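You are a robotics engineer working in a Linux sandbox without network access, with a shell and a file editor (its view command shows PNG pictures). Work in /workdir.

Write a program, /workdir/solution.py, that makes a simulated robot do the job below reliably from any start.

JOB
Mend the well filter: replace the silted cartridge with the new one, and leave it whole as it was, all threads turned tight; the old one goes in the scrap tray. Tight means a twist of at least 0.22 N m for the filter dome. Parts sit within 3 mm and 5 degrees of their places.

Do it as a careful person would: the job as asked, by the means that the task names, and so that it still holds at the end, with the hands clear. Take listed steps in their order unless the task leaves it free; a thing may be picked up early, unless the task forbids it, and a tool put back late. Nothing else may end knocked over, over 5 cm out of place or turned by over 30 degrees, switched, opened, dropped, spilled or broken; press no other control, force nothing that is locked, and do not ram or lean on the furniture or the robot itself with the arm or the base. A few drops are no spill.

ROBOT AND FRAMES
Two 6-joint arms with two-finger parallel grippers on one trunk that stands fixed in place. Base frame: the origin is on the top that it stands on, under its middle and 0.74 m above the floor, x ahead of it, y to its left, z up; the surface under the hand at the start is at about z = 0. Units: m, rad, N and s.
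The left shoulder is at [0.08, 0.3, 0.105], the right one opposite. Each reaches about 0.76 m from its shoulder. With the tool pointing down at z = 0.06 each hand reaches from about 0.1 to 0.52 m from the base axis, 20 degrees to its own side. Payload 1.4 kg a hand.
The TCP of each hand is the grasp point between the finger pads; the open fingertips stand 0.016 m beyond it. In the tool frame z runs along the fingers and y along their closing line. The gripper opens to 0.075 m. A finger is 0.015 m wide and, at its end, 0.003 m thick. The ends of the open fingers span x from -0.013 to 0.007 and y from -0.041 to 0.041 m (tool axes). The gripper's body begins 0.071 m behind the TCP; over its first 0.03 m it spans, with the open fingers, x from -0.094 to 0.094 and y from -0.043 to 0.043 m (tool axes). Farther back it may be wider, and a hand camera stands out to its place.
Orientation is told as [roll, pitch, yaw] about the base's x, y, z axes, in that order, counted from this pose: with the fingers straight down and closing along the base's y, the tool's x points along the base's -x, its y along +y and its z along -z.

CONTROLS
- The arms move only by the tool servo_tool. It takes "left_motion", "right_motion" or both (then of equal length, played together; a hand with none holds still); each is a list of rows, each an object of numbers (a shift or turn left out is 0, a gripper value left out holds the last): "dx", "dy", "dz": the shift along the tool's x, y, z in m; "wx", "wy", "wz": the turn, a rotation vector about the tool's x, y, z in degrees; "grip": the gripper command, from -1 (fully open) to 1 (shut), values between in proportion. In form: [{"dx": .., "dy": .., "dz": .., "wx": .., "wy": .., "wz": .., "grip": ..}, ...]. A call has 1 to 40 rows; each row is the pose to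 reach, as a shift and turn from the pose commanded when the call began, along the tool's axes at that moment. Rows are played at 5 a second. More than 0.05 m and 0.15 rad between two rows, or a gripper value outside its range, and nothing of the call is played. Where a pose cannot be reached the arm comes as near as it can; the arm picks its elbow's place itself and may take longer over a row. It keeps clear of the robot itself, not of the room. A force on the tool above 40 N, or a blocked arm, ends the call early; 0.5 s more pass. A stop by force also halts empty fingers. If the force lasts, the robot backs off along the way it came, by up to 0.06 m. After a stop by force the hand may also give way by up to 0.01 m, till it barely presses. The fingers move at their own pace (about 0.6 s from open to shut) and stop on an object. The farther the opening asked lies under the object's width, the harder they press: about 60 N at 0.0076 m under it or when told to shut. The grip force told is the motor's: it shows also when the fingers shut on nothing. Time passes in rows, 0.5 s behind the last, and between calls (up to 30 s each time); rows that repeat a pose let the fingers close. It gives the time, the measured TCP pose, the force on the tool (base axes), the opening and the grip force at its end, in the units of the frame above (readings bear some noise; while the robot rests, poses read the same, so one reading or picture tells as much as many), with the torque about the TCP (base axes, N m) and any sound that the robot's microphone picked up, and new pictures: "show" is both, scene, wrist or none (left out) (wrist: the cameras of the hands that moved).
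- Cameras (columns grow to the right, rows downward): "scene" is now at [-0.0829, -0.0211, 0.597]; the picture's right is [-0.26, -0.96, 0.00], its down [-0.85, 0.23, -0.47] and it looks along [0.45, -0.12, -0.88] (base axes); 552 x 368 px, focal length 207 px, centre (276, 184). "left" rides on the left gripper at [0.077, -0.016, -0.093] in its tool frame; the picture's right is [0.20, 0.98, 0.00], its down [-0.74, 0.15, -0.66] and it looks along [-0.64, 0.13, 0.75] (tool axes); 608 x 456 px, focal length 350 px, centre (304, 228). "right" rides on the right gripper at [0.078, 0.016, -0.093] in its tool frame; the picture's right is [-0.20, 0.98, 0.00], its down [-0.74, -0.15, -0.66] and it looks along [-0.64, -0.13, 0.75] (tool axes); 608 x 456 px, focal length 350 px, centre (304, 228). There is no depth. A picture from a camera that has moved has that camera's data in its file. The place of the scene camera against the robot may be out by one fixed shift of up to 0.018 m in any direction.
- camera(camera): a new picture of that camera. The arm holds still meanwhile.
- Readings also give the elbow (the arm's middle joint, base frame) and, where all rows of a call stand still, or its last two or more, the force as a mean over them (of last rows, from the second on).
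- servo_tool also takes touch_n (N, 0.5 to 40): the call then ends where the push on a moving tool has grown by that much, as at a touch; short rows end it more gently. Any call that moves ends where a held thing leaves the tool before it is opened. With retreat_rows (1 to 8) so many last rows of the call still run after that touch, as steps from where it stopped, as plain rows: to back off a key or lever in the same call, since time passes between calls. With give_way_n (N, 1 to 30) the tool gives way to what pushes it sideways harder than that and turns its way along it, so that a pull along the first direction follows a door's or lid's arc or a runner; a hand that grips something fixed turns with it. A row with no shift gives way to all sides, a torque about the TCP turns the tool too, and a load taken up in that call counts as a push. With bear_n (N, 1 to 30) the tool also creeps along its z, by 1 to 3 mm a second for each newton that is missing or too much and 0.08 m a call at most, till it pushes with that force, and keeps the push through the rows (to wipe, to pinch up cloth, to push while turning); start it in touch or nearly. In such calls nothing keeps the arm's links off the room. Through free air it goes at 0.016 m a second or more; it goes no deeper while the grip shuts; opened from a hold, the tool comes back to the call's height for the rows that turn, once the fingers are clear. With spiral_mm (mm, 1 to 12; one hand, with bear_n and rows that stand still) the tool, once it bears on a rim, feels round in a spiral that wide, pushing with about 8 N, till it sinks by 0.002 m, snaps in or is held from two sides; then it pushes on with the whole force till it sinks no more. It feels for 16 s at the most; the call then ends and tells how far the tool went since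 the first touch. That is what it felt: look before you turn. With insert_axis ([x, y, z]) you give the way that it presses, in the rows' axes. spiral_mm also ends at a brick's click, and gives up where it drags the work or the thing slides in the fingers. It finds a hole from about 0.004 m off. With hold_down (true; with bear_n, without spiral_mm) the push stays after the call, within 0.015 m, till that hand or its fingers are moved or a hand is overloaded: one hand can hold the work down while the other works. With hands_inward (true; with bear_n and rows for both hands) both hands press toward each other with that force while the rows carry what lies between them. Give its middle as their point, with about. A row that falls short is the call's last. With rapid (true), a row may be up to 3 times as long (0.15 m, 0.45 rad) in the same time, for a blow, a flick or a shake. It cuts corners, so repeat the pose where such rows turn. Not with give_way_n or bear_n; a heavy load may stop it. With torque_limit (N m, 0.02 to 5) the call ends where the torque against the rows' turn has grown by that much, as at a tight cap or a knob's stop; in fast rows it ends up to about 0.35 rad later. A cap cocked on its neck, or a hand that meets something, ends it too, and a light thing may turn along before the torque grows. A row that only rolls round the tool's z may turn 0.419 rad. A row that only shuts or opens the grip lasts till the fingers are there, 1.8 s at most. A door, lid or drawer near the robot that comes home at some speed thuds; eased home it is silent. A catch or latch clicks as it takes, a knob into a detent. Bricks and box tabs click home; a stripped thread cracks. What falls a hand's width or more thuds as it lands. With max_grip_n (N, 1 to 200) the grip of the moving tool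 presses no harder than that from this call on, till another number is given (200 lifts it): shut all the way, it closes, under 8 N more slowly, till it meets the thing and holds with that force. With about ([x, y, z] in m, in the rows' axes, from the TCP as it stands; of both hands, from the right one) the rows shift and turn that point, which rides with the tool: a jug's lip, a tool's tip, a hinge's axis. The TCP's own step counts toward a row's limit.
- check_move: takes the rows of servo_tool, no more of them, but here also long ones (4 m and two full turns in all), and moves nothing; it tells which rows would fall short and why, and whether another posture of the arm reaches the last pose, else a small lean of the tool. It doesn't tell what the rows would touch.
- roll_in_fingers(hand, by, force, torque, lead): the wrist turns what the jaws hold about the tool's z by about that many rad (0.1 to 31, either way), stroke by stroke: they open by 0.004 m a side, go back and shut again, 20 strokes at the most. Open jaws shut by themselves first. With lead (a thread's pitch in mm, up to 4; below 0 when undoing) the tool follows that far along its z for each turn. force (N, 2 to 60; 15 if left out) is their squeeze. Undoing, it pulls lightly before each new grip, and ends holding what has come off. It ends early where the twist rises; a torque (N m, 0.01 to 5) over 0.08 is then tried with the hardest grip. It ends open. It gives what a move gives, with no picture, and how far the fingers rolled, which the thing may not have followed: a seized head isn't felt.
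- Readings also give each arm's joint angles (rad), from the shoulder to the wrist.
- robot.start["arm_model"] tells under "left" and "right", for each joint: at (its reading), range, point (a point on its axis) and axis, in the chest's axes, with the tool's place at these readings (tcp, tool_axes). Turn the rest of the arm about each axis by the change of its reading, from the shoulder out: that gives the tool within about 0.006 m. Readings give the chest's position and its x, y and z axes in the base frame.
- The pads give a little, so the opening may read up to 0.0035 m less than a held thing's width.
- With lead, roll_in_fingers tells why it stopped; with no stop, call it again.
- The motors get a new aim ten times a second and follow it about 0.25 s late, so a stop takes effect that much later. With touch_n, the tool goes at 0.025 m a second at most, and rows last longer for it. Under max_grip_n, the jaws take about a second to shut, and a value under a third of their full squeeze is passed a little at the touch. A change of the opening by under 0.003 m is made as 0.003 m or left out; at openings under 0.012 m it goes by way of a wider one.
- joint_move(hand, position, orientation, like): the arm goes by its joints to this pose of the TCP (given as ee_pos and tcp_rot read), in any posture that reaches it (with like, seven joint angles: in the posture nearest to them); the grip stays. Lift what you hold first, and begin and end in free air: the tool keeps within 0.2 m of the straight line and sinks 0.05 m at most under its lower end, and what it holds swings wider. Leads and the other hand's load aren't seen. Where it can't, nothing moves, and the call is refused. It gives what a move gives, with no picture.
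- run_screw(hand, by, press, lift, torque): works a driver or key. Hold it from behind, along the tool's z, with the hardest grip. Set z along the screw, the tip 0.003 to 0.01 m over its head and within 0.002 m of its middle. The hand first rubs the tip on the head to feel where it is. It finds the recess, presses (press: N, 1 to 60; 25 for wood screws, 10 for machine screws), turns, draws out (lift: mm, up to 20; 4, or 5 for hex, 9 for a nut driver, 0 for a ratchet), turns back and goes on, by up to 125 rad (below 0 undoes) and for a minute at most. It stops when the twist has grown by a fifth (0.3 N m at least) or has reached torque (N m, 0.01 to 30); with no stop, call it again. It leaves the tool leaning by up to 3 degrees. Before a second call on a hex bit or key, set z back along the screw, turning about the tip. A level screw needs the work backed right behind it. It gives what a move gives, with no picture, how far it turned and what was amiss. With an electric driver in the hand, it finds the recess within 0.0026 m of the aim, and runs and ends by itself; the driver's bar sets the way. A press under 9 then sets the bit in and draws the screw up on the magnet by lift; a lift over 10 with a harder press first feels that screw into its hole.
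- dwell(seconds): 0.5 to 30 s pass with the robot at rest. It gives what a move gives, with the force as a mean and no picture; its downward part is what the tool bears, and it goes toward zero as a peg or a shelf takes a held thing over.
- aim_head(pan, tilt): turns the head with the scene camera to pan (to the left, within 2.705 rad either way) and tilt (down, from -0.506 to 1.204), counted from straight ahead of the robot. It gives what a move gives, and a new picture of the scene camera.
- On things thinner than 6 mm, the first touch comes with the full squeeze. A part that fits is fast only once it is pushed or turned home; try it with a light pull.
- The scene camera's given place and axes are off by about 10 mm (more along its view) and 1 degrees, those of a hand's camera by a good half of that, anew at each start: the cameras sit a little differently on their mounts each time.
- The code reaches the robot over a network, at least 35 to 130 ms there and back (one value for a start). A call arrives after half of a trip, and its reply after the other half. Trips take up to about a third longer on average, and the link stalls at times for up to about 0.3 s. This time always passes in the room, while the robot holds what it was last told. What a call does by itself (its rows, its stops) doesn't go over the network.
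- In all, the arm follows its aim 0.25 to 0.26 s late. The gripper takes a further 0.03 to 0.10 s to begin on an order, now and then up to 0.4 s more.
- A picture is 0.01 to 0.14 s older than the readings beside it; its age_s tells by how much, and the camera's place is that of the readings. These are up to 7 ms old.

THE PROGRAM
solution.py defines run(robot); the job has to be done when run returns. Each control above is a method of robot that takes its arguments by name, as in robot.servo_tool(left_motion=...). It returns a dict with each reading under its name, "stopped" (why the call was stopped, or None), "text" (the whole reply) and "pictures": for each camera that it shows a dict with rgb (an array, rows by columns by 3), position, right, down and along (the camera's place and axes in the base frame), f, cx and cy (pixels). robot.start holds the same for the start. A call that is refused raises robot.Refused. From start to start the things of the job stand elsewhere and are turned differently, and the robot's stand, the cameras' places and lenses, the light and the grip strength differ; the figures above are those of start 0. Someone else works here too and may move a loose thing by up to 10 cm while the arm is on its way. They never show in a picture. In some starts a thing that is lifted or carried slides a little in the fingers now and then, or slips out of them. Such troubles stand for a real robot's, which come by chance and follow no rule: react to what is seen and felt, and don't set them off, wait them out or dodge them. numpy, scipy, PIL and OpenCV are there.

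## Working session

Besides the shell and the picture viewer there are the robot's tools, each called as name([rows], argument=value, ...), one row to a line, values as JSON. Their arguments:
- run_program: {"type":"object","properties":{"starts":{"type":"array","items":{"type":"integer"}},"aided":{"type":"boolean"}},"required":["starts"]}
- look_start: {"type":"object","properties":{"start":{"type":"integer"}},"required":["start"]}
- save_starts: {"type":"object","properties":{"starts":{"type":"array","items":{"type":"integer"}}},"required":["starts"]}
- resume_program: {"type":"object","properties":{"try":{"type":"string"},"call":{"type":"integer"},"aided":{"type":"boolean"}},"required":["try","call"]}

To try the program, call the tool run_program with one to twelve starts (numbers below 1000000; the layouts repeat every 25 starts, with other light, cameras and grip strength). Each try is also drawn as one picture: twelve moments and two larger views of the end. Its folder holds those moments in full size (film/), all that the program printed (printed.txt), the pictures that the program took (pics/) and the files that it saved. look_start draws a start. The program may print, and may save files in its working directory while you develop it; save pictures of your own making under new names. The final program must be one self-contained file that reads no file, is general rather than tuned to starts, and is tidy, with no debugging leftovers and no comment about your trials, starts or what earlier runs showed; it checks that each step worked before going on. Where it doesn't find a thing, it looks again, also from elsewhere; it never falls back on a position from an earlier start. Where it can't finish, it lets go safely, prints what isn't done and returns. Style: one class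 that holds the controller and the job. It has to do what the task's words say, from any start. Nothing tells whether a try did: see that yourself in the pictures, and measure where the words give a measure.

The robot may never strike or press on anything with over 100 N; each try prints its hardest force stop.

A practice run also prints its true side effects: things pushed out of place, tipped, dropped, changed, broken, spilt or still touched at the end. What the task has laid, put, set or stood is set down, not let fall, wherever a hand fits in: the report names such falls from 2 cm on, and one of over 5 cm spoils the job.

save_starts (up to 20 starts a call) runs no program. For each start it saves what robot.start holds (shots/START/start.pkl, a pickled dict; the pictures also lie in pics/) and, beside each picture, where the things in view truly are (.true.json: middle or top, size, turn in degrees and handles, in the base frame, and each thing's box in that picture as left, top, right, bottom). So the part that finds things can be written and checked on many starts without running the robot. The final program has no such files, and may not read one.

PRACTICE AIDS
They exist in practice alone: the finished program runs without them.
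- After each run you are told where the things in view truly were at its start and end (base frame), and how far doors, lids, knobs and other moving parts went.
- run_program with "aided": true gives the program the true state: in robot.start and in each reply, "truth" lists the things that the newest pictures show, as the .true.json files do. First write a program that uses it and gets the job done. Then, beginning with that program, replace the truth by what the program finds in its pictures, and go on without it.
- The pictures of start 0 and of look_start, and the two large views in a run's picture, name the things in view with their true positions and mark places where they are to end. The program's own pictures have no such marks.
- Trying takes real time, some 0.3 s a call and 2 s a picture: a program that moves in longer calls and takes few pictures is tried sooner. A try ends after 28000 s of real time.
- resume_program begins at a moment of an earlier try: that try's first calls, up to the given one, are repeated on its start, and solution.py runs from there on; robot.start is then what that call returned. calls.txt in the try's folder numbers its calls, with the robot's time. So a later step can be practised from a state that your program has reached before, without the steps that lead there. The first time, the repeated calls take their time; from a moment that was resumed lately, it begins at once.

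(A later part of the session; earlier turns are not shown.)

```bash
cd /workdir && cat src/b_vision.py
```

```text
    # ------------------------------------------------------------ pictures

    def develop(self, picture, arm=None):
        """A picture with its material maps, judged against the colour of the bench."""
        rgb = cv2.GaussianBlur(picture["rgb"].astype(np.float32), (0, 0), 0.7)
        red, green, blue = np.moveaxis(np.log(rgb + 8), -1, 0)
        cool, tint = blue - red, green - 0.6 * red - 0.4 * blue
        bench = (cool > -1.1) & (cool < -0.38)
        cool, tint, light = (c - np.median(c[bench]) for c in (cool, tint, green))
        blue, red = ramp(cool, 0.75, 1.1), ramp(-tint, 0.2, 0.35)
        steel = ramp(cool, 0.12, 0.36) * (1 - blue)
        dark = ramp(cool - 0.35 * light, 0.18, 0.48) * ramp(-light, 0.1, 0.45) * (1 - blue)
        brown = ramp(-cv2.GaussianBlur(tint, (0, 0), 1), 0.025, 0.07) * (1 - red) * (1 - steel)
        maps = blue, steel * (1 - dark), steel, dark, red, brown, 0 * red
        given = framed(picture["position"], [picture[axis] for axis in ("right", "down", "along")])
        shot = Record(rgb=rgb, maps=np.array(maps), light=light, arm=arm, given=given, f=picture["f"],
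                      centre=np.array([picture["cx"], picture["cy"]]) - 0.5)
        shot.open = self.unhidden(shot)
        return shot

    def camera(self, shot, errors=None):
        if shot.arm is None:
            return shot.given
        errors = shot.arm.errors if errors is None else errors
        return self.tool(shot.arm, errors=errors) @ shot.arm.mount @ pose(errors[15:18], errors[18:21])

    @staticmethod
    def pixels(shot, points):
        return points[..., :2] / np.maximum(points[..., 2:], 1e-3) * shot.f + shot.centre

    @staticmethod
    def sample(image, pixels, *layer):
        where = np.broadcast_arrays(*layer, pixels[..., 1], pixels[..., 0])
        return map_coordinates(image, where, order=1, mode="nearest")

    def unhidden(self, shot):
        """The pixels of a picture that the robot doesn't cover."""
        mask = np.zeros(shot.rgb.shape[:2], np.uint8)
        mask[2:-2, 2:-2] = 1
        view = np.linalg.inv(self.camera(shot))
        if shot.arm:
            mask[-50:] = 0
            for finger in self.fingers(shot.arm):
                corners = self.pixels(shot, apply(view @ self.tool(shot.arm) @ finger, SHAPES["finger"].corners))
                for part in (corners[:8], corners[8:]):
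                    cv2.fillConvexPoly(mask, cv2.convexHull(part.round().astype(np.int32)), 0)
        balls = np.vstack([POLE] + [np.c_[self.spheres(arm, arm.q)] for arm in self.arms if arm is not shot.arm])
        for centre, radius in zip(apply(view, balls[:, :3]), balls[:, 3]):
            if centre[2] > 0.05:
                size = (radius + 6 * MM) * shot.f * norm(centre) / centre[2] ** 2
                cv2.circle(mask, self.pixels(shot, centre).round().astype(int), int(min(size, 200)), 0, -1)
        return mask

    def project(self, shot, form, places):
        """A shape's edge samples at poses in the camera's frame: points, pixels and outward normals."""
        eyes = -np.einsum("kji,kj->ki", places[:, :3, :3], places[:, :3, 3])
        points, tangents, outwards = outline(form, eyes)
        seen = apply(places, points)
        pixels = self.pixels(shot, seen)
        along, out = (self.pixels(shot, apply(places, points + 1e-4 * d)) - pixels for d in (tangents, outwards))
        normals = along[..., ::-1] * [1, -1] / (norm(along)[..., None] + 1e-12)
        return seen, pixels, normals * np.sign((normals * out).sum(-1, keepdims=True))

    def contrast(self, shot, name, places, reach=4 * MM):
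        """For each pose, how well a thing's materials end at its edges in a picture."""
        form, view, scores = SHAPES[name], np.linalg.inv(self.camera(shot)), []
        for batch in np.array_split(places, len(places) // 1000 + 1):
            seen, pixels, normals = self.project(shot, form, view @ batch)
            step = normals * np.maximum(reach * shot.f / np.maximum(seen[..., 2:], 0.05), 1.5)
            inside, outside = (self.sample(shot.maps, pixels + side * step, form.material) for side in (-1, 1))
            valid = (self.sample(shot.open, pixels) > 0) & (seen[..., 2] > 0.03) & (form.material != SHADE)
            expected = np.maximum(valid.sum(1), 0.6 * (form.material != SHADE).sum())
            scores.append(((inside - outside) * valid).sum(1) / expected)
        return np.concatenate(scores)

    def search(self, shot, name, centre, extent, yaws=None):
        """The best upright pose of a thing round a point, from coarse to fine, and its score."""
        form = SHAPES[name]
        step, turn = form.stride, form.stride / form.radius
        yaws = yaws or np.arange(0, form.period + 1e-6, turn)
        rows = grid(span(extent, step), span(extent, step), [0], yaws) + np.r_[centre, 0]
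        rows = rows[self.plausible(shot, name, rows[:, :3])]
        if not len(rows):
            return pose(centre), 0
        offsets = grid([-1, 0, 1], [-1, 0, 1], [0], [-1, 0, 1] if form.period else [0])
        for keep in (30, 12, 6, 1):
            scores = self.contrast(shot, name, standing(rows), max(step, 4 * MM))
            best = rows[np.argsort(-scores)[:keep]]
            step, turn = step / 2, turn / 2
            rows = np.unique((best[:, None] + offsets * [step, step, 0, turn]).reshape(-1, 4).round(6), axis=0)
        return standing(best)[0], scores.max()

    def plausible(self, shot, name, points):
        """Which of the points are in the picture, within the arms' range and not taken by another thing."""
        seen = apply(np.linalg.inv(self.camera(shot)), points + SHAPES[name].corners.mean(0))
        free = (seen[:, 2] > 0.04) & (abs(self.pixels(shot, seen) - shot.centre) < shot.centre).all(1)
        free &= np.min([norm(points - arm.points[0]) for arm in self.arms], 0) < 0.6 + SHAPES[name].radius
        if points[0, 2] < 0.01:
            for other in {"filter", "leaflet"} & set(self.things) - {name}:
                free &= distance(SHAPES[other], apply(np.linalg.inv(self.where(other)), points)) > 5 * MM
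        return free

    def agreement(self, shot, name, places, blur):
        """For each pose, how well a picture's edges of any colour run along those of a thing and its load."""
        down, right = np.gradient(np.log(shot.rgb + 8), axis=(0, 1))
        slopes = right + 1j * down
        grain = (slopes ** 2).sum(-1) / ((abs(slopes) ** 2).sum(-1) + FLOOR ** 2) * shot.open
        grain = np.array([cv2.GaussianBlur(part, (0, 0), blur) - DOG * cv2.GaussianBlur(part, (0, 0), 8)
                          for part in (grain.real, grain.imag)])
        view, back, scores = np.linalg.inv(self.camera(shot)), np.linalg.inv(self.where(name)), []
        for part in (name, *self.stack(name)):
            _, pixels, normals = self.project(shot, SHAPES[part], view @ places @ back @ self.where(part))
            x, y = np.moveaxis(normals, -1, 0)
            scores.append(self.sample(grain, pixels, 0) * (x * x - y * y) + self.sample(grain, pixels, 1) * 2 * x * y)
        return np.hstack(scores).mean(1)

    def find_in_hand(self, shot, name):
        """Searches the ways a thing can have slid in the fingers; tells how clearly it is seen."""
        tool, thing = self.tool(), self.things[name]
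        steps = np.array([1.5 * MM, 0.8 * MM, 1.5 * MM, 2.5 * DEG])
        rows = grid(span(9 * MM, steps[0]), [0], span(16 * MM, steps[2]) + 9 * MM, span(15 * DEG, steps[3]))
        offsets = grid(*[[-1, 0, 1]] * 4)
        for keep, blur in (25, 2), (8, 1.2), (3, 0.7), (1, 0.7):
            places = np.array([tool @ pose(row[:3], (0, row[3], 0)) @ thing.place for row in rows])
            scores = self.agreement(shot, name, places, blur) - PEN * norm(rows[:, :3]) - PEN2 * abs(rows[:, 3])
            best = np.argsort(-scores)[:keep]
            steps = steps * [0.6, 0.8, 0.6, 0.6]
            rows = np.unique((rows[best, None] + offsets * steps).reshape(-1, 4).round(6), axis=0)
        thing.place = np.linalg.inv(tool) @ places[best[0]]
        return scores.max()

    def rib_turn(self, shot):
        """How far the dome's rib is seen turned from its recorded pose."""
        form, turns = SHAPES["dome"], span(np.pi / 2, 1.5 * DEG)
        places = np.linalg.inv(self.camera(shot)) @ self.where("dome") @ standing(grid([0], [0], [0], turns))
        _, pixels, normals = (values[:, form.material == SHADE] for values in self.project(shot, form, places))
        inside, outside = (self.sample(shot.light, pixels + side * normals) for side in (-1.5, 1.5))
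        blue = self.sample(shot.maps[BLUE], pixels - 2 * normals) * self.sample(shot.open, pixels)
        return turns[(abs(inside - outside).clip(max=0.25) * blue).sum(1).argmax()]

    def bare(self, shot, point, radius=0.055):
        """Whether a picture shows nothing but the bench round a point."""
        offsets = grid(span(radius, 0.005), span(radius, 0.005), [0])
        seen = apply(np.linalg.inv(self.camera(shot)), point + offsets[norm(offsets) < radius])
        pixels = self.pixels(shot, seen)
        covered = self.sample(shot.maps[[BLUE, STEEL, DARK, RED]].max(0), pixels) > 0.5
        return (covered | (self.sample(shot.open, pixels) == 0)).mean() < 0.08

    def edge_shifts(self, shot, pixels, normals, material, reach, sharp):
        """How far along its normal each edge is seen, and how clearly its material ends there."""
        steps = span(reach.max() + 2, 0.5)
        lines = pixels[:, None] + steps[:, None] * normals[:, None]
        profile = self.sample(shot.maps, lines, material[:, None])
        drop = profile[:, :-6] - profile[:, 6:]
        strength, least = drop, 0.3
        if sharp:
            colours = np.stack([self.sample(shot.rgb[..., k], lines) for k in range(3)], -1)
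            strength, least = norm(colours[:, 2:-4] - colours[:, 4:-2]), 6
        before, middle, after = strength[:, :-2], strength[:, 1:-1], strength[:, 2:]
        nearness = (steps[4:-4] / reach[:, None]) ** 2
        merit = np.where((middle > before) & (middle >= after) & (middle > least) & (nearness <= 1),
                         middle * np.exp(-nearness), 0)
        best = np.arange(len(pixels)), merit.argmax(1)
        bend = (before - 2 * middle + after)[best] - 1e-9
        shifts = steps[4:-4][best[1]] + np.clip(0.25 * (before - after)[best] / bend, -0.25, 0.25)
        return shifts, merit[best] > 0, drop[:, len(steps) // 2 - 3].clip(0)

    # ------------------------------------------------------------ where things are

    def note(self, name, place, on=None):
        """Records a thing's pose: on the bench, in the "hand", or on another thing."""
        self.things[name] = Record(place=place, on=on)

    def where(self, name, tool=None, nudges=None):
        thing, pivot = self.things[name], pose(SHAPES[name].grip)
        place = thing.place
        if nudges and name in nudges:
            place = place @ pivot @ nudges[name] @ np.linalg.inv(pivot)
        if thing.on == "hand":
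            return (self.tool() if tool is None else tool) @ place
        return self.where(thing.on, tool, nudges) @ place if thing.on else place

    def fit(self, shot, spreads, least=0.3):
        """Fits outlines to a hand's picture, which refines the arm's errors and the things' poses.

        spreads gives six standard deviations for each thing to be fitted. Nothing is changed
        unless the first of them is clearly seen.
        """
        arm, size = shot.arm, len(ARM_SPREAD)
        prior = np.r_[arm.errors, np.zeros(6 * len(spreads))]
        cov = block_diag(arm.cov, np.diag(np.concatenate(list(spreads.values())) ** 2))

        def nudges(state):
            return {name: pose(*row) for name, row in zip(spreads, state[size:].reshape(-1, 2, 3))}

        def bodies(state):
            tool, moved = self.tool(arm, errors=state[:size]), nudges(state)
            places = [self.where(name, tool, moved) for name in self.things]
            places += [tool @ moved.get("finger", np.eye(4)) @ finger for finger in self.fingers(arm)]
            return np.linalg.inv(self.camera(shot, state[:size])) @ places

        names = [*self.things, "finger", "finger"]
        rates = np.array([bodies(prior + step) for step in 1e-5 * np.eye(len(prior))]) @ np.linalg.inv(bodies(prior))
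        rates = np.concatenate([rates[..., :3, 3], rates[..., [2, 0, 1], [1, 2, 0]]], -1) / 1e-5
        state, information, clarity = prior, np.linalg.inv(cov), {}
        for narrowing in (1, 0.7, 0.5, 0.3, 0.15, 0.05, 0, 0, 0):
            places, terms = bodies(state), []
            for k, name in enumerate(names):
                if name not in spreads:
                    continue
                seen, pixels, normals = (a[0] for a in self.project(shot, SHAPES[name], places[k:k + 1]))
                visible = self.in_sight(shot, seen, pixels, zip(names, places))
                seen, pixels, normals, material = (a[visible] for a in (seen, pixels, normals, SHAPES[name].material))
                clarity[name] = 0
                if len(seen) < 10:
                    continue
                gradient = np.c_[normals * shot.f, -((pixels - shot.centre) * normals).sum(1)] / seen[:, 2:]
                rows = np.c_[gradient, np.cross(seen, gradient)] @ rates[:, k].T
                reach = np.clip(2.5 * narrowing * np.sqrt((rows @ cov * rows).sum(1)), 2.5, 25)
                shifts, found, drop = self.edge_shifts(shot, pixels, normals, material, reach, narrowing == 0)
                clarity[name] = drop.sum() / max((material != SHADE).sum(), 25)
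                terms.append(np.c_[rows, shifts + rows @ (state - prior), reach][found])
            if not terms:
                return False
            terms = np.vstack(terms)
            rows, shifts, reach = terms[:, :-2], terms[:, -2], terms[:, -1]
            for scale in (1, 0.4, 0.2):
                misfit = (shifts - rows @ (state - prior)) / (scale * reach)
                weighted = rows.T / (1 + misfit ** 2) / (0.6 * reach) ** 2
                posterior = np.linalg.inv(information + weighted @ rows)
                state = prior + posterior @ weighted @ shifts
        self.clarity = clarity
        if clarity[next(iter(spreads))] < least:
            return False
        arm.errors, arm.cov = state[:size], posterior[:size, :size]
        for name, nudge in nudges(state).items():
            if name in self.things and name != "filter":
                pivot = pose(SHAPES[name].grip)
                self.things[name].place = self.things[name].place @ pivot @ nudge @ np.linalg.inv(pivot)
        return True

    def in_sight(self, shot, seen, pixels, bodies):
        """Which points, given in the camera's frame, are in the picture with nothing in front."""
        height, width = shot.open.shape
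        visible = (seen[:, 2] > 0.02) & (pixels > 3).all(1) & (pixels < [width - 4, height - 55]).all(1)
        for name, place in bodies:
            back = np.linalg.inv(place)
            visible[visible] = ~blocks(SHAPES[name], back[:3, 3], apply(back, seen[visible]))
        return visible
```

```bash
cd /workdir && cat src/c_motion.py
```

```text
    # ------------------------------------------------------------ moving

    def call(self, control, **arguments):
        self.take_readings(getattr(self.robot, control)(**arguments))
        return self.reply

    def play(self, targets, grip=None, **options):
        """Takes the motors through joint targets and tells whether nothing stopped them.

        The aim keeps its lead over the motors and takes up the friction of each joint that reverses.
        """
        arm = self.arm
        aims, lead = [arm.aim], arm.aim - arm.q - FRICTION * arm.sense
        for before, q in zip([arm.q, *targets], targets):
            arm.sense = np.where(abs(q - before) > 0.08 * DEG, np.sign(q - before), arm.sense)
            aim = np.clip(q + lead + FRICTION * arm.sense, *(arm.limits + [[0.015], [-0.015]]))
            shift, turn = gap(self.chain(arm, aims[-1])[0], self.chain(arm, aim)[0])
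            aims += list(np.linspace(aims[-1], aim, int(max(norm(shift) / 0.042, norm(turn) / 0.135)) + 2)[1:])
        for first in range(0, len(aims) - 1, 40):
            start, *places = (self.chain(arm, aim)[0] for aim in aims[first:first + 41])
            steps = (gap(np.eye(4), np.linalg.inv(start) @ place) for place in places)
            rows = [dict(zip(ROW, np.r_[shift, turn / DEG].tolist()), **({"grip": grip} if grip else {}))
                    for shift, turn in steps]
            reply = self.call("servo_tool", **{arm.side + "_motion": rows}, **options)
            if reply["stopped"] or "out of reach" in reply["text"]:
                arm.aim, arm.sense = arm.q, np.zeros(6)
                return False
            arm.aim = aims[first + len(rows)]
        return True

    def posture(self, arm, goal, q=None, lean=0.0, margin=0.04):
        """Joint angles within the limits for a pose, which may lean outward to be reached, or None."""
        axis = np.cross(direction(self.bearing(arm, goal[:3, 3])), UP)
        angle = 0.0
        while angle <= lean:
            found = self.solve(arm, turned(goal, axis * angle, goal[:3, 3]), q)
            excess = 0.1 if found is None else max((found - arm.limits[1]).max(), (arm.limits[0] - found).max()) + margin
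            if excess <= 0:
                return found
            angle += max(0.4 * excess, 0.3 * DEG)
        return None

    def postures(self, places, lean):
        """Joint angles for one pose after another, or None if any is out of reach."""
        found = [self.arm.q]
        for place in places:
            found.append(self.posture(self.arm, place, found[-1], lean))
            if found[-1] is None:
                return None
        return found[1:]

    def follow(self, places, lean=12 * DEG, **options):
        targets = self.postures(places, lean)
        if targets is None:
            raise RuntimeError("a pose is out of the arm's reach")
        return self.play(targets, **options)

    def glide(self, goal, step=0.02, **options):
        return self.follow(between(self.tool(), goal, step), **options)

    def slide(self, goal, stage=0.015, **options):
        """Goes straight and slowly to a pose in stages, each of which makes up for what the last one missed."""
        return all(self.glide(place, 3 * MM, **options) for place in between(self.tool(), goal, stage))

    def settle(self, goal, point=(0, 0, 0), tolerance=0.8 * MM):
        """Goes to a pose and makes one point of the tool frame exact, by the big joints, which stick least."""
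        arm = self.arm
        self.glide(goal, 4 * MM)
        for _ in range(4):
            here, there = (apply(place, np.array([point]))[0] for place in (self.tool(), goal))
            if not tolerance < norm(there - here) < 8 * MM:
                break
            _, points, axes = self.chain(arm, arm.q)
            step = np.linalg.solve(np.cross(axes[:3], here - points[:3]).T, there - here)
            self.play([arm.q + np.r_[step, 0, 0, 0]])

    def squeeze(self, force):
        """Shuts the fingers with this force, or opens them wide for 0."""
        if force:
            self.play([self.arm.q] * 4, grip=1, max_grip_n=force)
        else:
            self.play([self.arm.q] * 2, grip=-1)

    # ------------------------------------------------------------ keeping clear

    @staticmethod
    def bearing(arm, point):
        return np.arctan2(*(point - arm.points[0])[1::-1])

    def carried(self):
        return [name for name in self.things if self.root(name) == "hand"]

    def root(self, name):
        """What a thing rests on in the end: the "hand", or the lowest thing of its stack."""
        while name != "hand" and self.things[name].on:
            name = self.things[name].on
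        return name

    def clearance(self, arm, q, ignore=()):
        """The least gap between an arm at these joint angles, with what it holds, and all else."""
        centres, radii = (values[1:] for values in self.spheres(arm, q))
        own = len(centres) - len(HAND) - 2 * len(FINGER)
        for name in self.carried():
            corners = apply(self.where(name, self.tool(arm, q)), SHAPES[name].corners)
            centres, radii = np.vstack([centres, corners]), np.r_[radii, np.zeros(len(corners))]
        gaps = [(centres[:, 2] - radii).min() + 15 * MM]
        for name in self.things:
            if self.root(name) not in ("hand", *ignore):
                local = apply(np.linalg.inv(self.where(name)), centres)
                gaps.append((distance(SHAPES[name], local) - radii).min() - DOUBT.get(name, 0))
        for other in self.arms:
            first = own if other is arm else 0
            balls, sizes = (values[:2] for values in self.spheres(arm, q)) if first else self.spheres(other, other.rest)
            balls = np.vstack([balls, apply(self.stand(other), other.points[:1]), POLE[:, :3]])
            sizes = np.r_[sizes, 0.05, POLE[:, 3]]
            gaps.append((norm(centres[first:, None] - balls) - radii[first:, None] - sizes).min() - 8 * MM)
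        return min(gaps)

    def route(self, goal, height, dip):
        """Poses up, round the arm's stand at a height, and down; dip draws the middle toward the stand."""
        ends, foot = (self.tool(), goal), self.arm.points[0] * [1, 1, 0]
        tops = [raised(end, height - end[2, 3]) for end in ends]
        bearings = [self.bearing(self.arm, end[:3, 3]) for end in ends]
        first, last = (np.linalg.inv(upright(foot, bearing)) @ top for bearing, top in zip(bearings, tops))
        sweep, radius = wrap(bearings[1] - bearings[0]), max(first[0, 3], last[0, 3])
        count = int(max(abs(sweep) * max(radius / 0.025, 9), dip / 0.008, len(between(first, last, 0.025)))) + 1
        across = []
        for share in np.linspace(0, 1, count + 1)[1:]:
            place = blend(first, last, share)
            place[0, 3] = max(place[0, 3] - dip * np.sin(np.pi * share), min(place[0, 3], 0.15))
            across.append(upright(foot, bearings[0] + sweep * share) @ place)
        return between(ends[0], tops[0], 0.02), across, between(tops[1], goal, 0.02)

    def travel(self, goal):
        """Goes to a pose by the lowest way that is clear; tells whether there is one."""
        floor, best = max(self.tool()[2, 3], goal[2, 3]), (5 * MM, None)
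        for rise, dip in grid([0, 0.02, 0.04, 0.07, 0.1, 0.14], [0, 0.06, 0.13]):
            up, across, down = self.route(goal, floor + rise, dip)
            targets = self.postures(up + across + down, 25 * DEG)
            if targets is not None:
                room = min(self.clearance(self.arm, q) for q in targets[len(up) - 1:len(up + across)])
                best = max(best, (room - 0.05 * rise, targets), key=lambda entry: entry[0])
                if room > 18 * MM:
                    break
        if best[1] is None:
            return False
        return self.play(best[1] + best[1][-1:])

    def go(self, goal):
        if not (self.travel(goal) or self.travel(goal)):
            raise RuntimeError("there is no clear way for the arm")

    @staticmethod
    def hovering(arm, heading=0.0, radius=0.29, height=0.21, tilt=17 * DEG):
        """A pose well above the bench; as it stands, the arm's place of rest."""
        return hand_pose(arm.points[0] * [1, 1, 0] + radius * direction(heading) + height * UP, heading, tilt)

    def nearest_arm(self):
        return min(self.arms, key=lambda arm: norm(arm.points[0] - self.pivot))

    def use(self, arm):
        """Makes an arm the working one, and lets the other rest."""
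        if arm is not self.arm:
            self.go(self.hovering(self.arm))
            self.arm.rest, self.arm = self.arm.q, arm

    def approach(self, arm, name, place, tilt, headings=None):
        """The merit and the heading of the best way to hold a thing that stands at a place."""
        point = apply(place, SHAPES[name].grip[None])[0]
        bearing, rise = self.bearing(arm, point), self.headroom(name, place) - 10 * MM
        ignore = [self.root(name)] if self.root(name) != "filter" else []
        ignore += [other for other in ("filter", "tray") if self.stands_in(other, place)]
        best = -np.inf, None
        for heading in bearing + SWINGS if headings is None else headings:
            cost = 6 * MM * abs(wrap(heading - bearing)) + 12 * MM * abs(tilt - 10 * DEG)
            if 20 * MM - cost < best[0]:
                continue
            low = self.posture(arm, hand_pose(point, heading, tilt), arm.zero, margin=0.09)
            high = None if low is None else self.posture(arm, hand_pose(point + rise * UP, heading, tilt), low, 0, 0.06)
            if high is not None:
                room = min(20 * MM, *(self.clearance(arm, q, ignore) for q in (low, high)))
                if room > 2 * MM and room - cost > best[0]:
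                    best = room - cost, heading
        return best

    def stands_in(self, name, place):
        local = apply(np.linalg.inv(self.where(name)), place[None, :3, 3])
        return distance(SHAPES[name], local)[0] < 1 * MM

    def headroom(self, name, place):
        """How far a thing has to rise from a place to be free of what is round it."""
        top = CLEAR_HEIGHT[name] if self.stands_in("filter", place) else 0.035 if self.stands_in("tray", place) else 0.012
        return top + 12 * MM - place[2, 3]

    def plan(self, name, target):
        """The arm, the hand's tilt and its heading for taking a thing from where it is to a target."""
        place, options = self.where(name), []
        for arm in self.arms:
            ribs = None
            if name == "dome":
                bearing = self.bearing(arm, place[:3, 3])
                ribs = [bearing + wrap(yaw_of(place) - bearing, np.pi)]
            for tilt in TILTS:
                merit, heading = self.approach(arm, name, place, tilt, ribs)
                if heading is not None:
                    merit += self.approach(arm, name, target, tilt)[0] - 12 * MM * (arm is not self.arm)
                    options.append((merit, arm, tilt, heading))
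        merit, *choice = max(options, key=lambda option: option[0], default=(-np.inf,))
        if merit == -np.inf:
            raise RuntimeError(f"no hand can take the {name} where it has to go")
        return choice
```

```bash
cd /workdir && cat src/d_job.py
```

```text
    # ------------------------------------------------------------ finding things

    def look(self):
        side = self.arm.side
        return self.develop(self.robot.camera(camera=side)["pictures"][side], self.arm)

    def overlook(self, pan=0.0):
        reply = self.call("aim_head", pan=float(self.gaze[0] + pan), tilt=float(self.gaze[1]))
        self.overviews.append(self.develop(reply["pictures"]["scene"]))
        return self.overviews[-1]

    def lookouts(self):
        """Pictures of the bench from one place after another."""
        yield self.overlook()
        if "filter" in self.things:
            toward = self.bearing(self.arm, self.pivot)
            for heading in (0, toward + 40 * DEG, toward - 40 * DEG, toward):
                if self.travel(self.hovering(self.arm, heading, 0.22)):
                    yield self.look()
                    yield self.overlook()
        for pan in (-0.6, 0.6):
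            yield self.overlook(pan)

    def pick_out(self, shot, name, centre=(0.3, 0, 0), extent=0.8):
        """Searches a picture for a thing that stands on the bench, and records it if it is clearly there."""
        yaws = [yaw_of(self.where(name))] if name == "dome" else None
        place, score = self.search(shot, name, centre, extent, yaws)
        if score > CLEARLY[name]:
            self.note(name, place)
        return score > CLEARLY[name]

    def find(self, *names):
        for shot in self.lookouts():
            names = [name for name in names if not self.pick_out(shot, name)]
            if not names:
                return
        raise RuntimeError(f"the {names[0]} is nowhere to be seen")

    def find_filter(self):
        for shot in self.lookouts():
            if "leaflet" not in self.things:
                self.pick_out(shot, "leaflet")
            dome, top = self.search(shot, "dome", (0.3, 0, SEATS["dome"]), 0.7)
            place, score = self.search(shot, "filter", dome[:3, 3] * [1, 1, 0], 0.02)
            if min(top, score) > CLEARLY["filter"]:
                self.pivot = place[:3, 3]
                self.note("filter", place)
                return self.note("dome", pose(SEATS["dome"] * UP), "filter")
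        raise RuntimeError("the filter is nowhere to be seen")

    def calibrate(self):
        """Learns the working arm's errors from pictures of the filter and of its own fingers."""
        arm, good = self.arm, 0
        for swing, tilt, back, height in VIEWS:
            heading = self.bearing(arm, self.pivot) + swing * DEG
            if not self.travel(hand_pose(self.pivot + height * UP - back * direction(heading), heading, tilt * DEG)):
                continue
            shot = self.look()
            if not good:
                self.fit(shot, {"finger": FIXED})
                place, score = self.search(shot, "filter", self.pivot, 0.08, [yaw_of(self.where("filter"))])
                if score < 0.15:
                    continue
                arm.errors[9:12] -= place[:3, 3] - self.pivot
            good += self.fit(shot, {"filter": FIXED, **{name: SEATED for name in self.stack("filter")}})
        arm.calibrated = True
        if good < 3:
            raise RuntimeError("the hand's camera doesn't make out the filter")

    def stack(self, name):
        """The things that rest on a thing."""
        above = [other for other, thing in self.things.items() if thing.on == name]
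        return above + [upper for other in above for upper in self.stack(other)]

    def measure(self, shot, name, spread):
        """Fits a thing, what rests on it and the filter; tells whether the thing is clearly seen."""
        spreads = {name: spread, **{other: SEATED for other in self.stack(name)}}
        return self.fit(shot, {**spreads, "filter": FIXED}, 0.15 if name == "screen" else 0.3)

    def spot(self, name):
        """Measures with the hand's camera where a thing stands; tells whether it is there."""
        shot, thing = self.look(), self.things[name]
        if thing.on is None and not self.pick_out(shot, name, thing.place[:3, 3] * [1, 1, 0], 0.15):
            return False
        if not self.measure(shot, name, LOOSE if thing.on is None else SEATED):
            return False
        if name == "dome":
            self.things[name].place = self.things[name].place @ pose(turn=self.rib_turn(shot) * UP)
            self.measure(shot, name, TURNING)
        return True

    def parking(self, name):
        """A bare place near the filter for a part that has come off."""
        spots = apply(self.where("filter"), grid(span(0.36, 0.03), span(0.15, 0.03), [0]))
        room = np.min([distance(SHAPES[other], apply(np.linalg.inv(self.where(other)), spots + 0.01 * UP))
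                       - (0.03 if other != "filter" else 0) for other in self.things
                       if self.things[other].on is None and other != name], 0)
        radii = norm((spots - self.arm.points[0])[:, :2])
        merits = room.clip(max=0.085) - 0.12 * norm(spots - self.pivot) - 0.2 * abs(radii - 0.27)
        for index in np.argsort(-merits):
            place = upright(spots[index])
            if (room[index] > 0.05 and 0.21 < radii[index] < 0.4 and norm(spots[index]) > 0.13
                    and any(self.bare(shot, spots[index]) for shot in self.overviews)
                    and self.approach(self.arm, name, place, 20 * DEG)[0] > 8 * MM):
                return place
        raise RuntimeError(f"there is no room to set the {name} down")

    def scrap_place(self):
        """The place on the tray's floor, well inside its walls, that is easiest to reach."""
        spots = apply(self.where("tray"), grid(span(0.045, 0.005), span(0.02, 0.005), [4 * MM]))
        radii = np.min([norm(spots - arm.points[0]) for arm in self.arms], 0)
        costs = abs(radii - radii.clip(0.24, 0.42)) + 0.3 * norm(spots - spots.mean(0))
        return upright(spots[costs.argmin()])

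    # ------------------------------------------------------------ taking and setting down

    def standoff(self, name, place, heading, tilt, back):
        """A pose of the hand above and behind a thing's place, from which its camera sees that place."""
        point = apply(place, SHAPES[name].grip[None])[0] - back * direction(heading)
        return hand_pose(point + (0.045 if name == "dome" else 0.06) * UP, heading, tilt)

    def holds(self, name):
        return abs(self.arm.width - WIDTHS[name]) < 4 * MM

    def grasp(self, name, goal):
        """Lowers the open hand round a thing and shuts it; tells whether the thing is held."""
        if self.slide(goal, 0.02, touch_n=12) or norm(gap(self.tool(), goal)[0]) < 5 * MM:
            self.settle(goal, tolerance=1.2 * MM)
            self.squeeze(SQUEEZE[name])
            if self.holds(name):
                place = self.where(name)
                turn = wrap(yaw_of(self.tool()) - yaw_of(place), np.pi if name == "dome" else 2 * np.pi)
                place = place @ pose(turn=turn * UP)
                self.note(name, np.linalg.inv(self.tool()) @ place, "hand")
                return True
            self.squeeze(0)
        return False

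    def take(self, name, target):
        """Grasps a thing in a way that suits its target, and lifts it clear."""
        for _ in range(6):
            arm, tilt, heading = self.plan(name, target)
            self.use(arm)
            if not arm.calibrated:
                self.calibrate()
            before = self.where(name)
            self.go(self.standoff(name, before, heading, tilt, 0.03))
            if not self.spot(name):
                if self.things[name].on is None:
                    self.find(name)
                continue
            place = self.where(name)
            turn = wrap(yaw_of(place) - heading, np.pi) if name == "dome" else 0
            if norm(gap(before, place)[0]) > 0.02 or abs(turn) > 15 * DEG:
                continue
            goal = hand_pose(apply(place, SHAPES[name].grip[None])[0], heading + turn, tilt)
            self.glide(raised(goal, 0.04))
            if self.grasp(name, goal):
                self.measure(self.look(), name, HELD)
                self.slide(raised(self.tool(), self.headroom(name, place)), 0.012)
                return
            self.glide(raised(self.tool(), 0.04))
        raise RuntimeError(f"the {name} couldn't be grasped")

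    def setting(self, name, target, heading):
        """The pose of the hand in which the held thing stands upright on a target."""
        held = self.things[name].place
        return upright(target[:3, 3], heading + np.pi * (held[1, 1] < 0)) @ np.linalg.inv(held)

    def check_hold(self, name):
        """Measures how the thing sits in the fingers."""
        if not self.holds(name):
            raise RuntimeError(f"the {name} slipped out")
        if not self.measure(self.look(), name, HELD):
            raise RuntimeError(f"the {name} isn't seen in the hand")

    def bring(self, name, target):
        """Carries the held thing to just above a target and returns the hand's heading there."""
        self.check_hold(name)
        tilt = -np.arcsin(self.things[name].place[0, 2])
        held = self.things.pop(name)
        self.note(name, target)
        heading = self.approach(self.arm, name, target, tilt)[1]
        self.things[name] = held
        if heading is None:
            raise RuntimeError(f"the {name} can't be brought to its place")
        self.go(raised(self.setting(name, target, heading), self.headroom(name, target)))
        self.check_hold(name)
        return heading

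    def lower(self, name, target, heading):
        """Lowers the held thing on to a target; tells whether it came to rest there."""
        self.settle(raised(self.setting(name, target, heading), self.headroom(name, target) - 5 * MM),
                    self.things[name].place[:3, 3])
        self.slide(self.setting(name, target, heading), 0.012, touch_n=8)
        if self.height(name, target) < 4 * MM:
            self.slide(raised(self.tool(), -4 * MM), touch_n=6)
        return self.height(name, target) < 2.5 * MM

    def height(self, name, target):
        return self.where(name)[2, 3] - target[2, 3]

    def let_go(self, name, target, on=None):
        self.squeeze(0)
        place = upright(target[:3, 3], yaw_of(self.where(name)))
        self.note(name, np.linalg.inv(self.where(on)) @ place if on else place, on)

    def put(self, name, target, on=None):
        heading = self.bring(name, target)
        for _ in range(4):
            if self.lower(name, target, heading):
                return self.let_go(name, target, on)
            self.slide(raised(self.tool(), self.headroom(name, target) - self.height(name, target)))
            self.check_hold(name)
        raise RuntimeError(f"the {name} doesn't go into its place")

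    def move(self, name, target, on=None):
        """Moves a thing to a target and sees that it stands there."""
        self.take(name, target)
        self.put(name, target, on)
        self.slide(raised(self.tool(), 0.04), 0.02)
        self.glide(pose(0.02 * UP - 0.03 * direction(yaw_of(self.tool()))) @ self.tool())
        if not self.spot(name):
            raise RuntimeError(f"the {name} isn't where it was set down")

    def seat(self, name):
        return raised(self.where("filter"), SEATS[name])

    # ------------------------------------------------------------ the thread

    def rib_pose(self, heading, rise=0.0):
        return hand_pose(self.pivot + (self.where("dome")[2, 3] + SHAPES["dome"].grip[2] + rise) * UP, heading, 0)

    def grip_rib(self, sense):
        """Grips the dome's rib at the start of a stroke; returns the hand's heading."""
        start = self.bearing(self.arm, self.pivot) - sense * 15 * DEG
        for _ in range(3):
            heading = start + wrap(yaw_of(self.where("dome")) - start, np.pi)
            now = start + wrap(yaw_of(self.tool()) - start)
            self.follow([self.rib_pose(h, 10 * MM) for h in np.linspace(now, heading, int(abs(heading - now) / 0.12) + 2)])
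            if self.spot("dome"):
                heading += wrap(yaw_of(self.where("dome")) - heading, np.pi)
                self.settle(self.rib_pose(heading), tolerance=1.2 * MM)
                self.squeeze(SQUEEZE["dome"])
                if self.holds("dome"):
                    return heading
                self.squeeze(0)
        raise RuntimeError("the dome's rib couldn't be gripped")

    def twist(self, heading, angle, step=0.12, press=0.0, **options):
        """Turns the gripped dome along its thread; returns how far it went."""
        shares = np.linspace(0, angle, int(abs(angle) / step) + 2)[1:]
        self.follow([self.rib_pose(heading + share, share * LEAD - press) for share in shares], **options)
        angle = angle / 2 + wrap(yaw_of(self.tool()) - heading - angle / 2)
        dome = self.things["dome"]
        height = np.clip(dome.place[2, 3] + angle * LEAD, SEATS["dome"], THREAD_START)
        drift = wrap(heading - yaw_of(self.where("dome")), np.pi)
        dome.place = upright(height * UP, yaw_of(dome.place) + drift + angle)
        return angle

    def unscrew(self):
        bearing, undone = self.bearing(self.arm, self.pivot), 0.0
        self.go(self.rib_pose(bearing, 0.03))
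        self.spot("dome")
        self.dome_yaw = yaw_of(self.where("dome"))
        while undone < 2 * THREAD_ANGLE:
            heading = self.grip_rib(1)
            angle = bearing + np.pi / 2 - heading
            nearly = undone + bearing - heading > THREAD_ANGLE + 0.3
            undone += self.twist(heading, max(bearing - heading, 0.1) if nearly else angle)
            free = False
            if nearly:
                start = self.tool()
                self.glide(raised(start, 6 * MM), 2 * MM)
                free = self.tool()[2, 3] - start[2, 3] > 3.5 * MM
                self.glide(start, 2 * MM)
            self.squeeze(0)
            self.glide(raised(self.tool(), 10 * MM))
            if free:
                return
        raise RuntimeError("the dome doesn't come off its thread")

    def turn_back(self):
        """Turns the loose dome backward on its thread till it points as it did, as it will after whole turns."""
        self.glide(raised(self.tool(), 20 * MM))
        self.use(self.nearest_arm())
        bearing = self.bearing(self.arm, self.pivot)
        self.go(self.rib_pose(bearing, 0.02))
        for _ in range(4):
            heading = self.grip_rib(1)
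            missing = wrap(self.dome_yaw - yaw_of(self.where("dome")) - 160 * DEG) + 160 * DEG
            stroke = bearing + np.pi / 2 - heading
            missing -= self.twist(heading, min(missing, stroke))
            self.squeeze(0)
            self.glide(raised(self.tool(), 10 * MM))
            if missing < 3 * DEG:
                return

    def tighten(self):
        bearing, done = self.bearing(self.arm, self.pivot), 0.0
        while done < 2 * THREAD_ANGLE:
            heading = self.grip_rib(-1)
            angle = self.twist(heading, bearing - np.pi / 2 - heading, press=1.5 * MM, torque_limit=0.25)
            done -= angle
            tight = False
            if self.reply["stopped"]:
                for _ in range(12):
                    heading += angle
                    angle = self.twist(heading, -3 * DEG, 1 * DEG)
                    tight = self.reply[self.arm.side + "_moment"][2] > TIGHT
                    if tight:
                        break
            self.squeeze(0)
            self.glide(raised(self.tool(), 10 * MM))
            if tight:
                return
        raise RuntimeError("the dome doesn't get tight")

    # ------------------------------------------------------------ the job

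    def survey(self):
        for self.arm in self.arms:
            self.glide(self.hovering(self.arm), lean=25 * DEG)
            self.arm.rest = self.arm.q
        self.find_filter()
        self.arm = self.nearest_arm()
        self.calibrate()
        self.find("tray", "new cartridge")

    def remove_dome(self):
        self.move("dome", self.parking("dome"))

    def remove_screen(self):
        self.note("screen", pose(SEATS["screen"] * UP), "filter")
        self.note("bung", pose(SEATS["bung"] * UP), "screen")
        self.move("screen", self.parking("screen"))

    def scrap_old_cartridge(self):
        self.note("old cartridge", pose(SEATS["old cartridge"] * UP), "filter")
        self.move("old cartridge", self.scrap_place(), "tray")

    def fit_new_cartridge(self):
        self.move("new cartridge", self.seat("new cartridge"), "filter")

    def refit_screen(self):
        self.move("screen", self.seat("screen"), "filter")

    def refit_dome(self):
        target = raised(self.where("filter"), THREAD_START)
        self.take("dome", target)
        self.put("dome", target, "filter")

    def work(self):
        steps = [self.survey, self.unscrew, self.remove_dome, self.remove_screen, self.scrap_old_cartridge,
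                 self.fit_new_cartridge, self.refit_screen, self.refit_dome, self.turn_back, self.tighten]
        try:
            while steps:
                steps[0]()
                steps.pop(0)
        except (RuntimeError, self.robot.Refused) as trouble:
            print(f"Stopped because {trouble}. Not done:", ", ".join(step.__name__ for step in steps))
        self.travel(self.hovering(self.arm))


def run(robot):
    FilterService(robot).work()
```

```bash
cd /workdir && cat mk.sh lg.sh work/debug.py work/ed.py work/hook_test.py; ls runs | tail -30
```

```text
#!/bin/bash
cd /workdir
if [ "$1" = final ]; then cat src/*.py > solution.py; else cat src/*.py work/debug.py > solution.py; [ -n "$1" ] && echo "RESUME=('$1','$2')" >> solution.py; fi
python -m pyflakes solution.py 2>/dev/null | grep -v "imported but\|redefinition\|RESUME\|never used" ; python -c "import ast;ast.parse(open('solution.py').read())"
#!/bin/bash
# lg.sh run from-step [n]: compact log
sed -n "/===== $2/,\$p" /workdir/runs/$1/log.txt | sed 's/  */ /g; s/\[ /[/g; s/ \]/]/g; s/ touch_n=/ T/; s/ max_grip_n=/ G/; s/ tilt / tl /g; s/stopped in row/STOP/; s/(.* hand): the force on the tool//' | cut -c1-${4:-170} | head -${3:-60}


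# ======================================================== development hooks
import pickle, time, traceback, os
np.set_printoptions(suppress=True, linewidth=200, precision=1)
_TN={'dome':('filter dome',.0485),'screen':('wire screen',.0305),'bung':('sealing bung',.017),'old cartridge':('silted cartridge',.035),'new cartridge':('new cartridge',.035),'tray':('scrap tray',.0175)}
_D=Record(n=0,truth={},T0=None,log=open('log.txt','w'),t0=time.time(),k=0,moves=[],looks={})
def _say(*a): print(_D.n,*a,file=_D.log,flush=True)
def _true(v,name):
    t=_D.truth.get(_TN.get(name,('',))[0])
    if not t or _D.T0 is None or 'filter' not in v.things: return None
    W=v.where('filter')@np.linalg.inv(_D.T0)
    return apply(W,np.array([t['centre']]))[0],t.get('tilt'),t['yaw']*DEG+yaw_of(W)
def _err(v,name):
    t=_true(v,name)
    if t is None or name not in v.things: return ''
    P=v.where(name); c=apply(P,np.array([[0,0,_TN[name][1]]]))[0]
    return f"err{(c-t[0])*1e3} tilt {np.degrees(np.arccos(min(1,P[2,2]))):.1f}/{t[1]}"+(f" dyaw {wrap(yaw_of(P)-t[2],np.pi)/DEG:.0f} true {wrap(t[2]-yaw_of(v.where('filter')))/DEG:.0f}" if name in('dome','tray') else '')
def _wrap(name,fn):
    old=getattr(FilterService,name); f=lambda self,*a,**k:fn(old,self,*a,**k); f.__name__=name; setattr(FilterService,name,f)
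def _call(old,v,control,**k):
    _D.n+=1; q0,aim0=v.arm.q,v.arm.aim; r=old(v,control,**k)
    for t in r.get('truth',[]):
        if 'centre' in t:
            o=_D.truth.get(t['name']); _D.truth[t['name']]=t
    if control=='servo_tool':
        _D.moves.append((v.arm.side,_D.n,q0,aim0,v.arm.q,k)); h=v.arm.side; T=v.tool(); held=v.carried()
        extra=[l for l in r['text'].split('\n') if not l.startswith(('clock','left_','right_','chest','head pan','left joints','right joints','stops so'))]
        tr=''.join(f" <{n[:4]} {_err(v,n)}>" for n in held if _true(v,n) and n!='bung' and _TN[n][0] in [t['name'] for t in r.get('truth',[])])
        _say(f"  t={r['clock']:.0f} {h[0]} n={len(k[h+'_motion'])}",*[f"{a}={b}" for a,b in k.items() if not a.endswith('motion')],(T[:3,3]-v.pivot)*1e3,f"yaw {yaw_of(T)/DEG:.0f} tilt {np.degrees(np.arccos(min(1,-T[2,2]))):.1f}",'F',np.round(r[h+'_ft_force']).astype(int),'Mz',r[h+'_moment'][2],'w',r[h+'_grip_width'],tr,*[e[:110] for e in extra if e.strip()])
    return r
_wrap('call',_call)
def _look(old,v):
    _D.n+=1; _D.looks[_D.n]=pickle.dumps(dict(arms=v.arms,side=v.arm.side,things=v.things,pivot=v.pivot,truth={n:_true(v,n) for n in _TN})); return old(v)
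_wrap('look',_look)
def _fit(old,v,shot,spreads,*a,**k):
    before={n:v.where(n) for n in spreads if n in v.things}; T=v.tool()
    ok=old(v,shot,spreads,*a,**k); name=next(iter(spreads))
    _say('  fit',ok,{n[:6]:round(float(c),2) for n,c in getattr(v,'clarity',{}).items()},'tool',gap(T,v.tool())[0]*1e3,'moved',(gap(before[name],v.where(name))[0]*1e3 if name in before else ''),_err(v,name))
    im=(255*(shot.rgb/255.)**0.8).astype(np.uint8); view=np.linalg.inv(v.camera(shot))
    B=[(n,view@v.where(n)) for n in v.things]+[('finger',view@v.tool(shot.arm)@f) for f in v.fingers(shot.arm)]
    for n,p in B:
        seen,px,_=[x[0] for x in v.project(shot,SHAPES[n],p[None])]
        for u in px[v.in_sight(shot,seen,px,B)]: cv2.circle(im,u.round().astype(int),1 if n==name else 0,(0,255,0) if ok else (255,0,255),-1)
    cv2.imwrite(f'fit{_D.n:04d}.jpg',im[...,::-1]); return ok
_wrap('fit',_fit)
def _search(old,v,shot,name,*a,**k):
    P,s=old(v,shot,name,*a,**k); _say('  search',name,'hand' if shot.arm else 'scene',round(float(s),2),(P[:3,3]-v.pivot)*1e3,round(yaw_of(P)/DEG)); return P,s
_wrap('search',_search)
def _fmt(x):
    if isinstance(x,np.ndarray) and x.shape==(4,4): return f"@{x[:3,3]*1e3}"
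    if isinstance(x,Record): return getattr(x,'side','shot')
    if isinstance(x,(float,np.floating)): return f"{x:.3f}"
    if isinstance(x,(list,tuple)): return '('+' '.join(map(_fmt,x))+')'
    return str(x)
def _trace(name,show_in=True):
    def fn(old,v,*a,**k):
        if show_in: _say(name.upper(),*map(_fmt,a),f"[{time.time()-_D.t0:.0f}s]")
        r=old(v,*a,**k)
        if r is not None and r is not True: _say(name,'->',_fmt(r))
        return r
    if hasattr(FilterService,name): _wrap(name,fn)
for _n in 'calibrate find take put bring lower grasp let_go recover stand_up'.split(): _trace(_n)
for _n in 'plan parking travel twist'.split(): _trace(_n,False)
def _measure(old,v,shot,name,spread):
    if spread is HELD and name in('screen','old cartridge'): _say('  skip',name,_err(v,name)); return True
    return old(v,shot,name,spread)
_wrap('measure',_measure)
def _step(name):
    def fn(old,v,*a,**k):
        d={k:x for k,x in vars(v).items() if k!='robot' and k not in _STEPS}; d['reply']={k:x for k,x in d['reply'].items() if k!='pictures'}
        pickle.dump((d,_D.n,_D.T0,_D.truth),open(f'state_{name}.pkl','wb')); _say('=====',name); return old(v,*a,**k)
    _wrap(name,fn)
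_STEPS='survey unscrew remove_dome remove_screen scrap_old_cartridge fit_new_cartridge refit_screen refit_dome turn_back tighten'.split()
for _n in _STEPS: _step(_n)
def run(robot):
    try:
        if 'RESUME' in globals():
            d,_D.n,_D.T0,_D.truth=pickle.load(open(f'/workdir/runs/{RESUME[0]}/state_{RESUME[1]}.pkl','rb'))
            v=FilterService.__new__(FilterService); vars(v).update(d); v.robot=robot
            for n in _STEPS[:_STEPS.index(RESUME[1])]: setattr(v,n,lambda:None)
        else:
            v=FilterService(robot)
            for t in robot.start.get('truth',[]):
                if 'centre' in t: _D.truth[t['name']]=t
            if 'filter dome' in _D.truth: t=_D.truth['filter dome']; _D.T0=upright([*t['centre'][:2],0],t['yaw']*DEG)
        v.work()
    except Exception:
        _say(traceback.format_exc()); print(traceback.format_exc()[-700:])
    pickle.dump(_D.looks,open('looks.pkl','wb')); pickle.dump(_D.moves,open('moves.pkl','wb'))
    print('calls',_D.n,'real',round(time.time()-_D.t0))
def sub(f,a,b,n=1):
    s=open(f).read(); assert s.count(a)>=1,(f,a); assert n!=1 or s.count(a)==1,(f,a,s.count(a)); open(f,'w').write(s.replace(a,b))
A,B,V,C,D='src/a_head.py','src/b_arm.py','src/b_vision.py','src/c_motion.py','src/d_job.py'
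def revive_at(robot,run,call):
    """service as it was after this call of an earlier try"""
    L=pickle.load(open(f'/workdir/runs/{run}/looks.pkl','rb')); d=pickle.loads(L[max(n for n in L if n<=call)])
    v=FilterService.__new__(FilterService); v.robot=robot; v.arms,v.things,v.pivot=d['arms'],d['things'],d['pivot']; v.overviews=[]
    v.arm=a=[a for a in v.arms if a.side==d['side']][0]; v.take_readings(robot.start); v.gaze=robot.start['head pan, tilt']
    a.aim=[m[3] for m in pickle.load(open(f'/workdir/runs/{run}/moves.pkl','rb')) if m[1]>call][0]
    _,_D.n,_D.T0,_D.truth=pickle.load(open(f'/workdir/runs/{run}/state_unscrew.pkl','rb')); _D.n=call
    return v
015_start1
016_start0
016_start1
017_start0
017_start1
017_start10
017_start15
017_start2
017_start3
017_start4
017_start7
018_start15
019_start15
020_start15
021_start15
022_start15
023_start15
024_start25
024_start27
024_start29
024_start30
024_start31
024_start38
024_start39
024_start40
024_start43
024_start46
024_start47
024_start48
025_start31
```

View /workdir/start0/pics/000_scene.png

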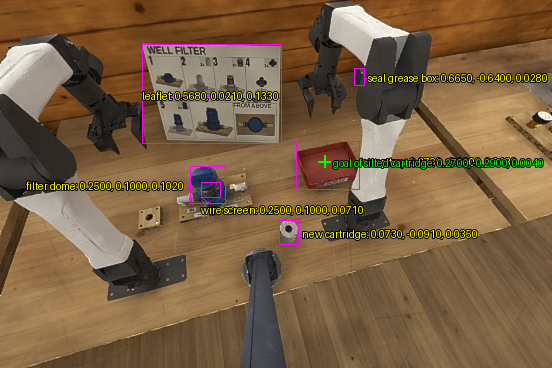

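```bash
cd /workdir && ls runs/024_start31 | head -50 && ls runs/024_start31/film && ls work && cat runs/024_start31/printed.txt
```

```text
calls.txt
film
film.png
fit0005.jpg
fit0007.jpg
fit0009.jpg
fit0011.jpg
fit0013.jpg
fit0015.jpg
fit0017.jpg
fit0022.jpg
fit0024.jpg
fit0033.jpg
fit0041.jpg
fit0050.jpg
fit0058.jpg
fit0065.jpg
fit0073.jpg
fit0083.jpg
fit0090.jpg
fit0097.jpg
fit0099.jpg
fit0111.jpg
fit0113.jpg
fit0138.jpg
fit0140.jpg
fit0172.jpg
fit0174.jpg
fit0181.jpg
fit0185.jpg
fit0187.jpg
fit0199.jpg
fit0201.jpg
fit0232.jpg
fit0234.jpg
fit0241.jpg
fit0245.jpg
fit0247.jpg
fit0260.jpg
fit0267.jpg
fit0276.jpg
fit0284.jpg
fit0293.jpg
fit0302.jpg
fit0309.jpg
fit0316.jpg
fit0326.jpg
fit0334.jpg
fit0341.jpg
log.txt
00_0s.png
01_25s.png
02_51s.png
03_85s.png
04_116s.png
05_153s.png
06_202s.png
07_252s.png
08_315s.png
09_391s.png
10_509s.png
11_622s.png
a.png
b.png
ba0.pkl
ba1.pkl
ba_005_start0.pkl
ba_010_start1.pkl
ba_010_start15.pkl
ba_010_start2.pkl
ba_010_start22.pkl
ba_010_start25.pkl
ba_010_start4.pkl
ba_in.pkl
debug.py
dev.py
ed.py
fit0.py
held.pkl
hook_test.py
kin.py
lib0.py
lib1.py
lib2.py
m0.png
m1.png
m12.png
m16.png
m4.png
m8.png
meas.py
mos.py
sfm.py
solution_017.py
summ.py
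t1.py
t10.py
t11.py
t12.py
t13.py
t14.py
t15.py
t16.py
t17.py
t18.py
t19.py
t2.py
t20.py
t21.py
t22.py
t23.py
t24.py
t25.py
t3.py
t30.py
t31.py
t32.py
t33.py
t34.py
t35.py
t36.py
t37.py
t38.py
t4.py
t5.py
t6.py
t7.py
t8.py
t9.py
tune.py
v005.pkl
v008.pkl
v19.pkl
calls 354 real 1030
```

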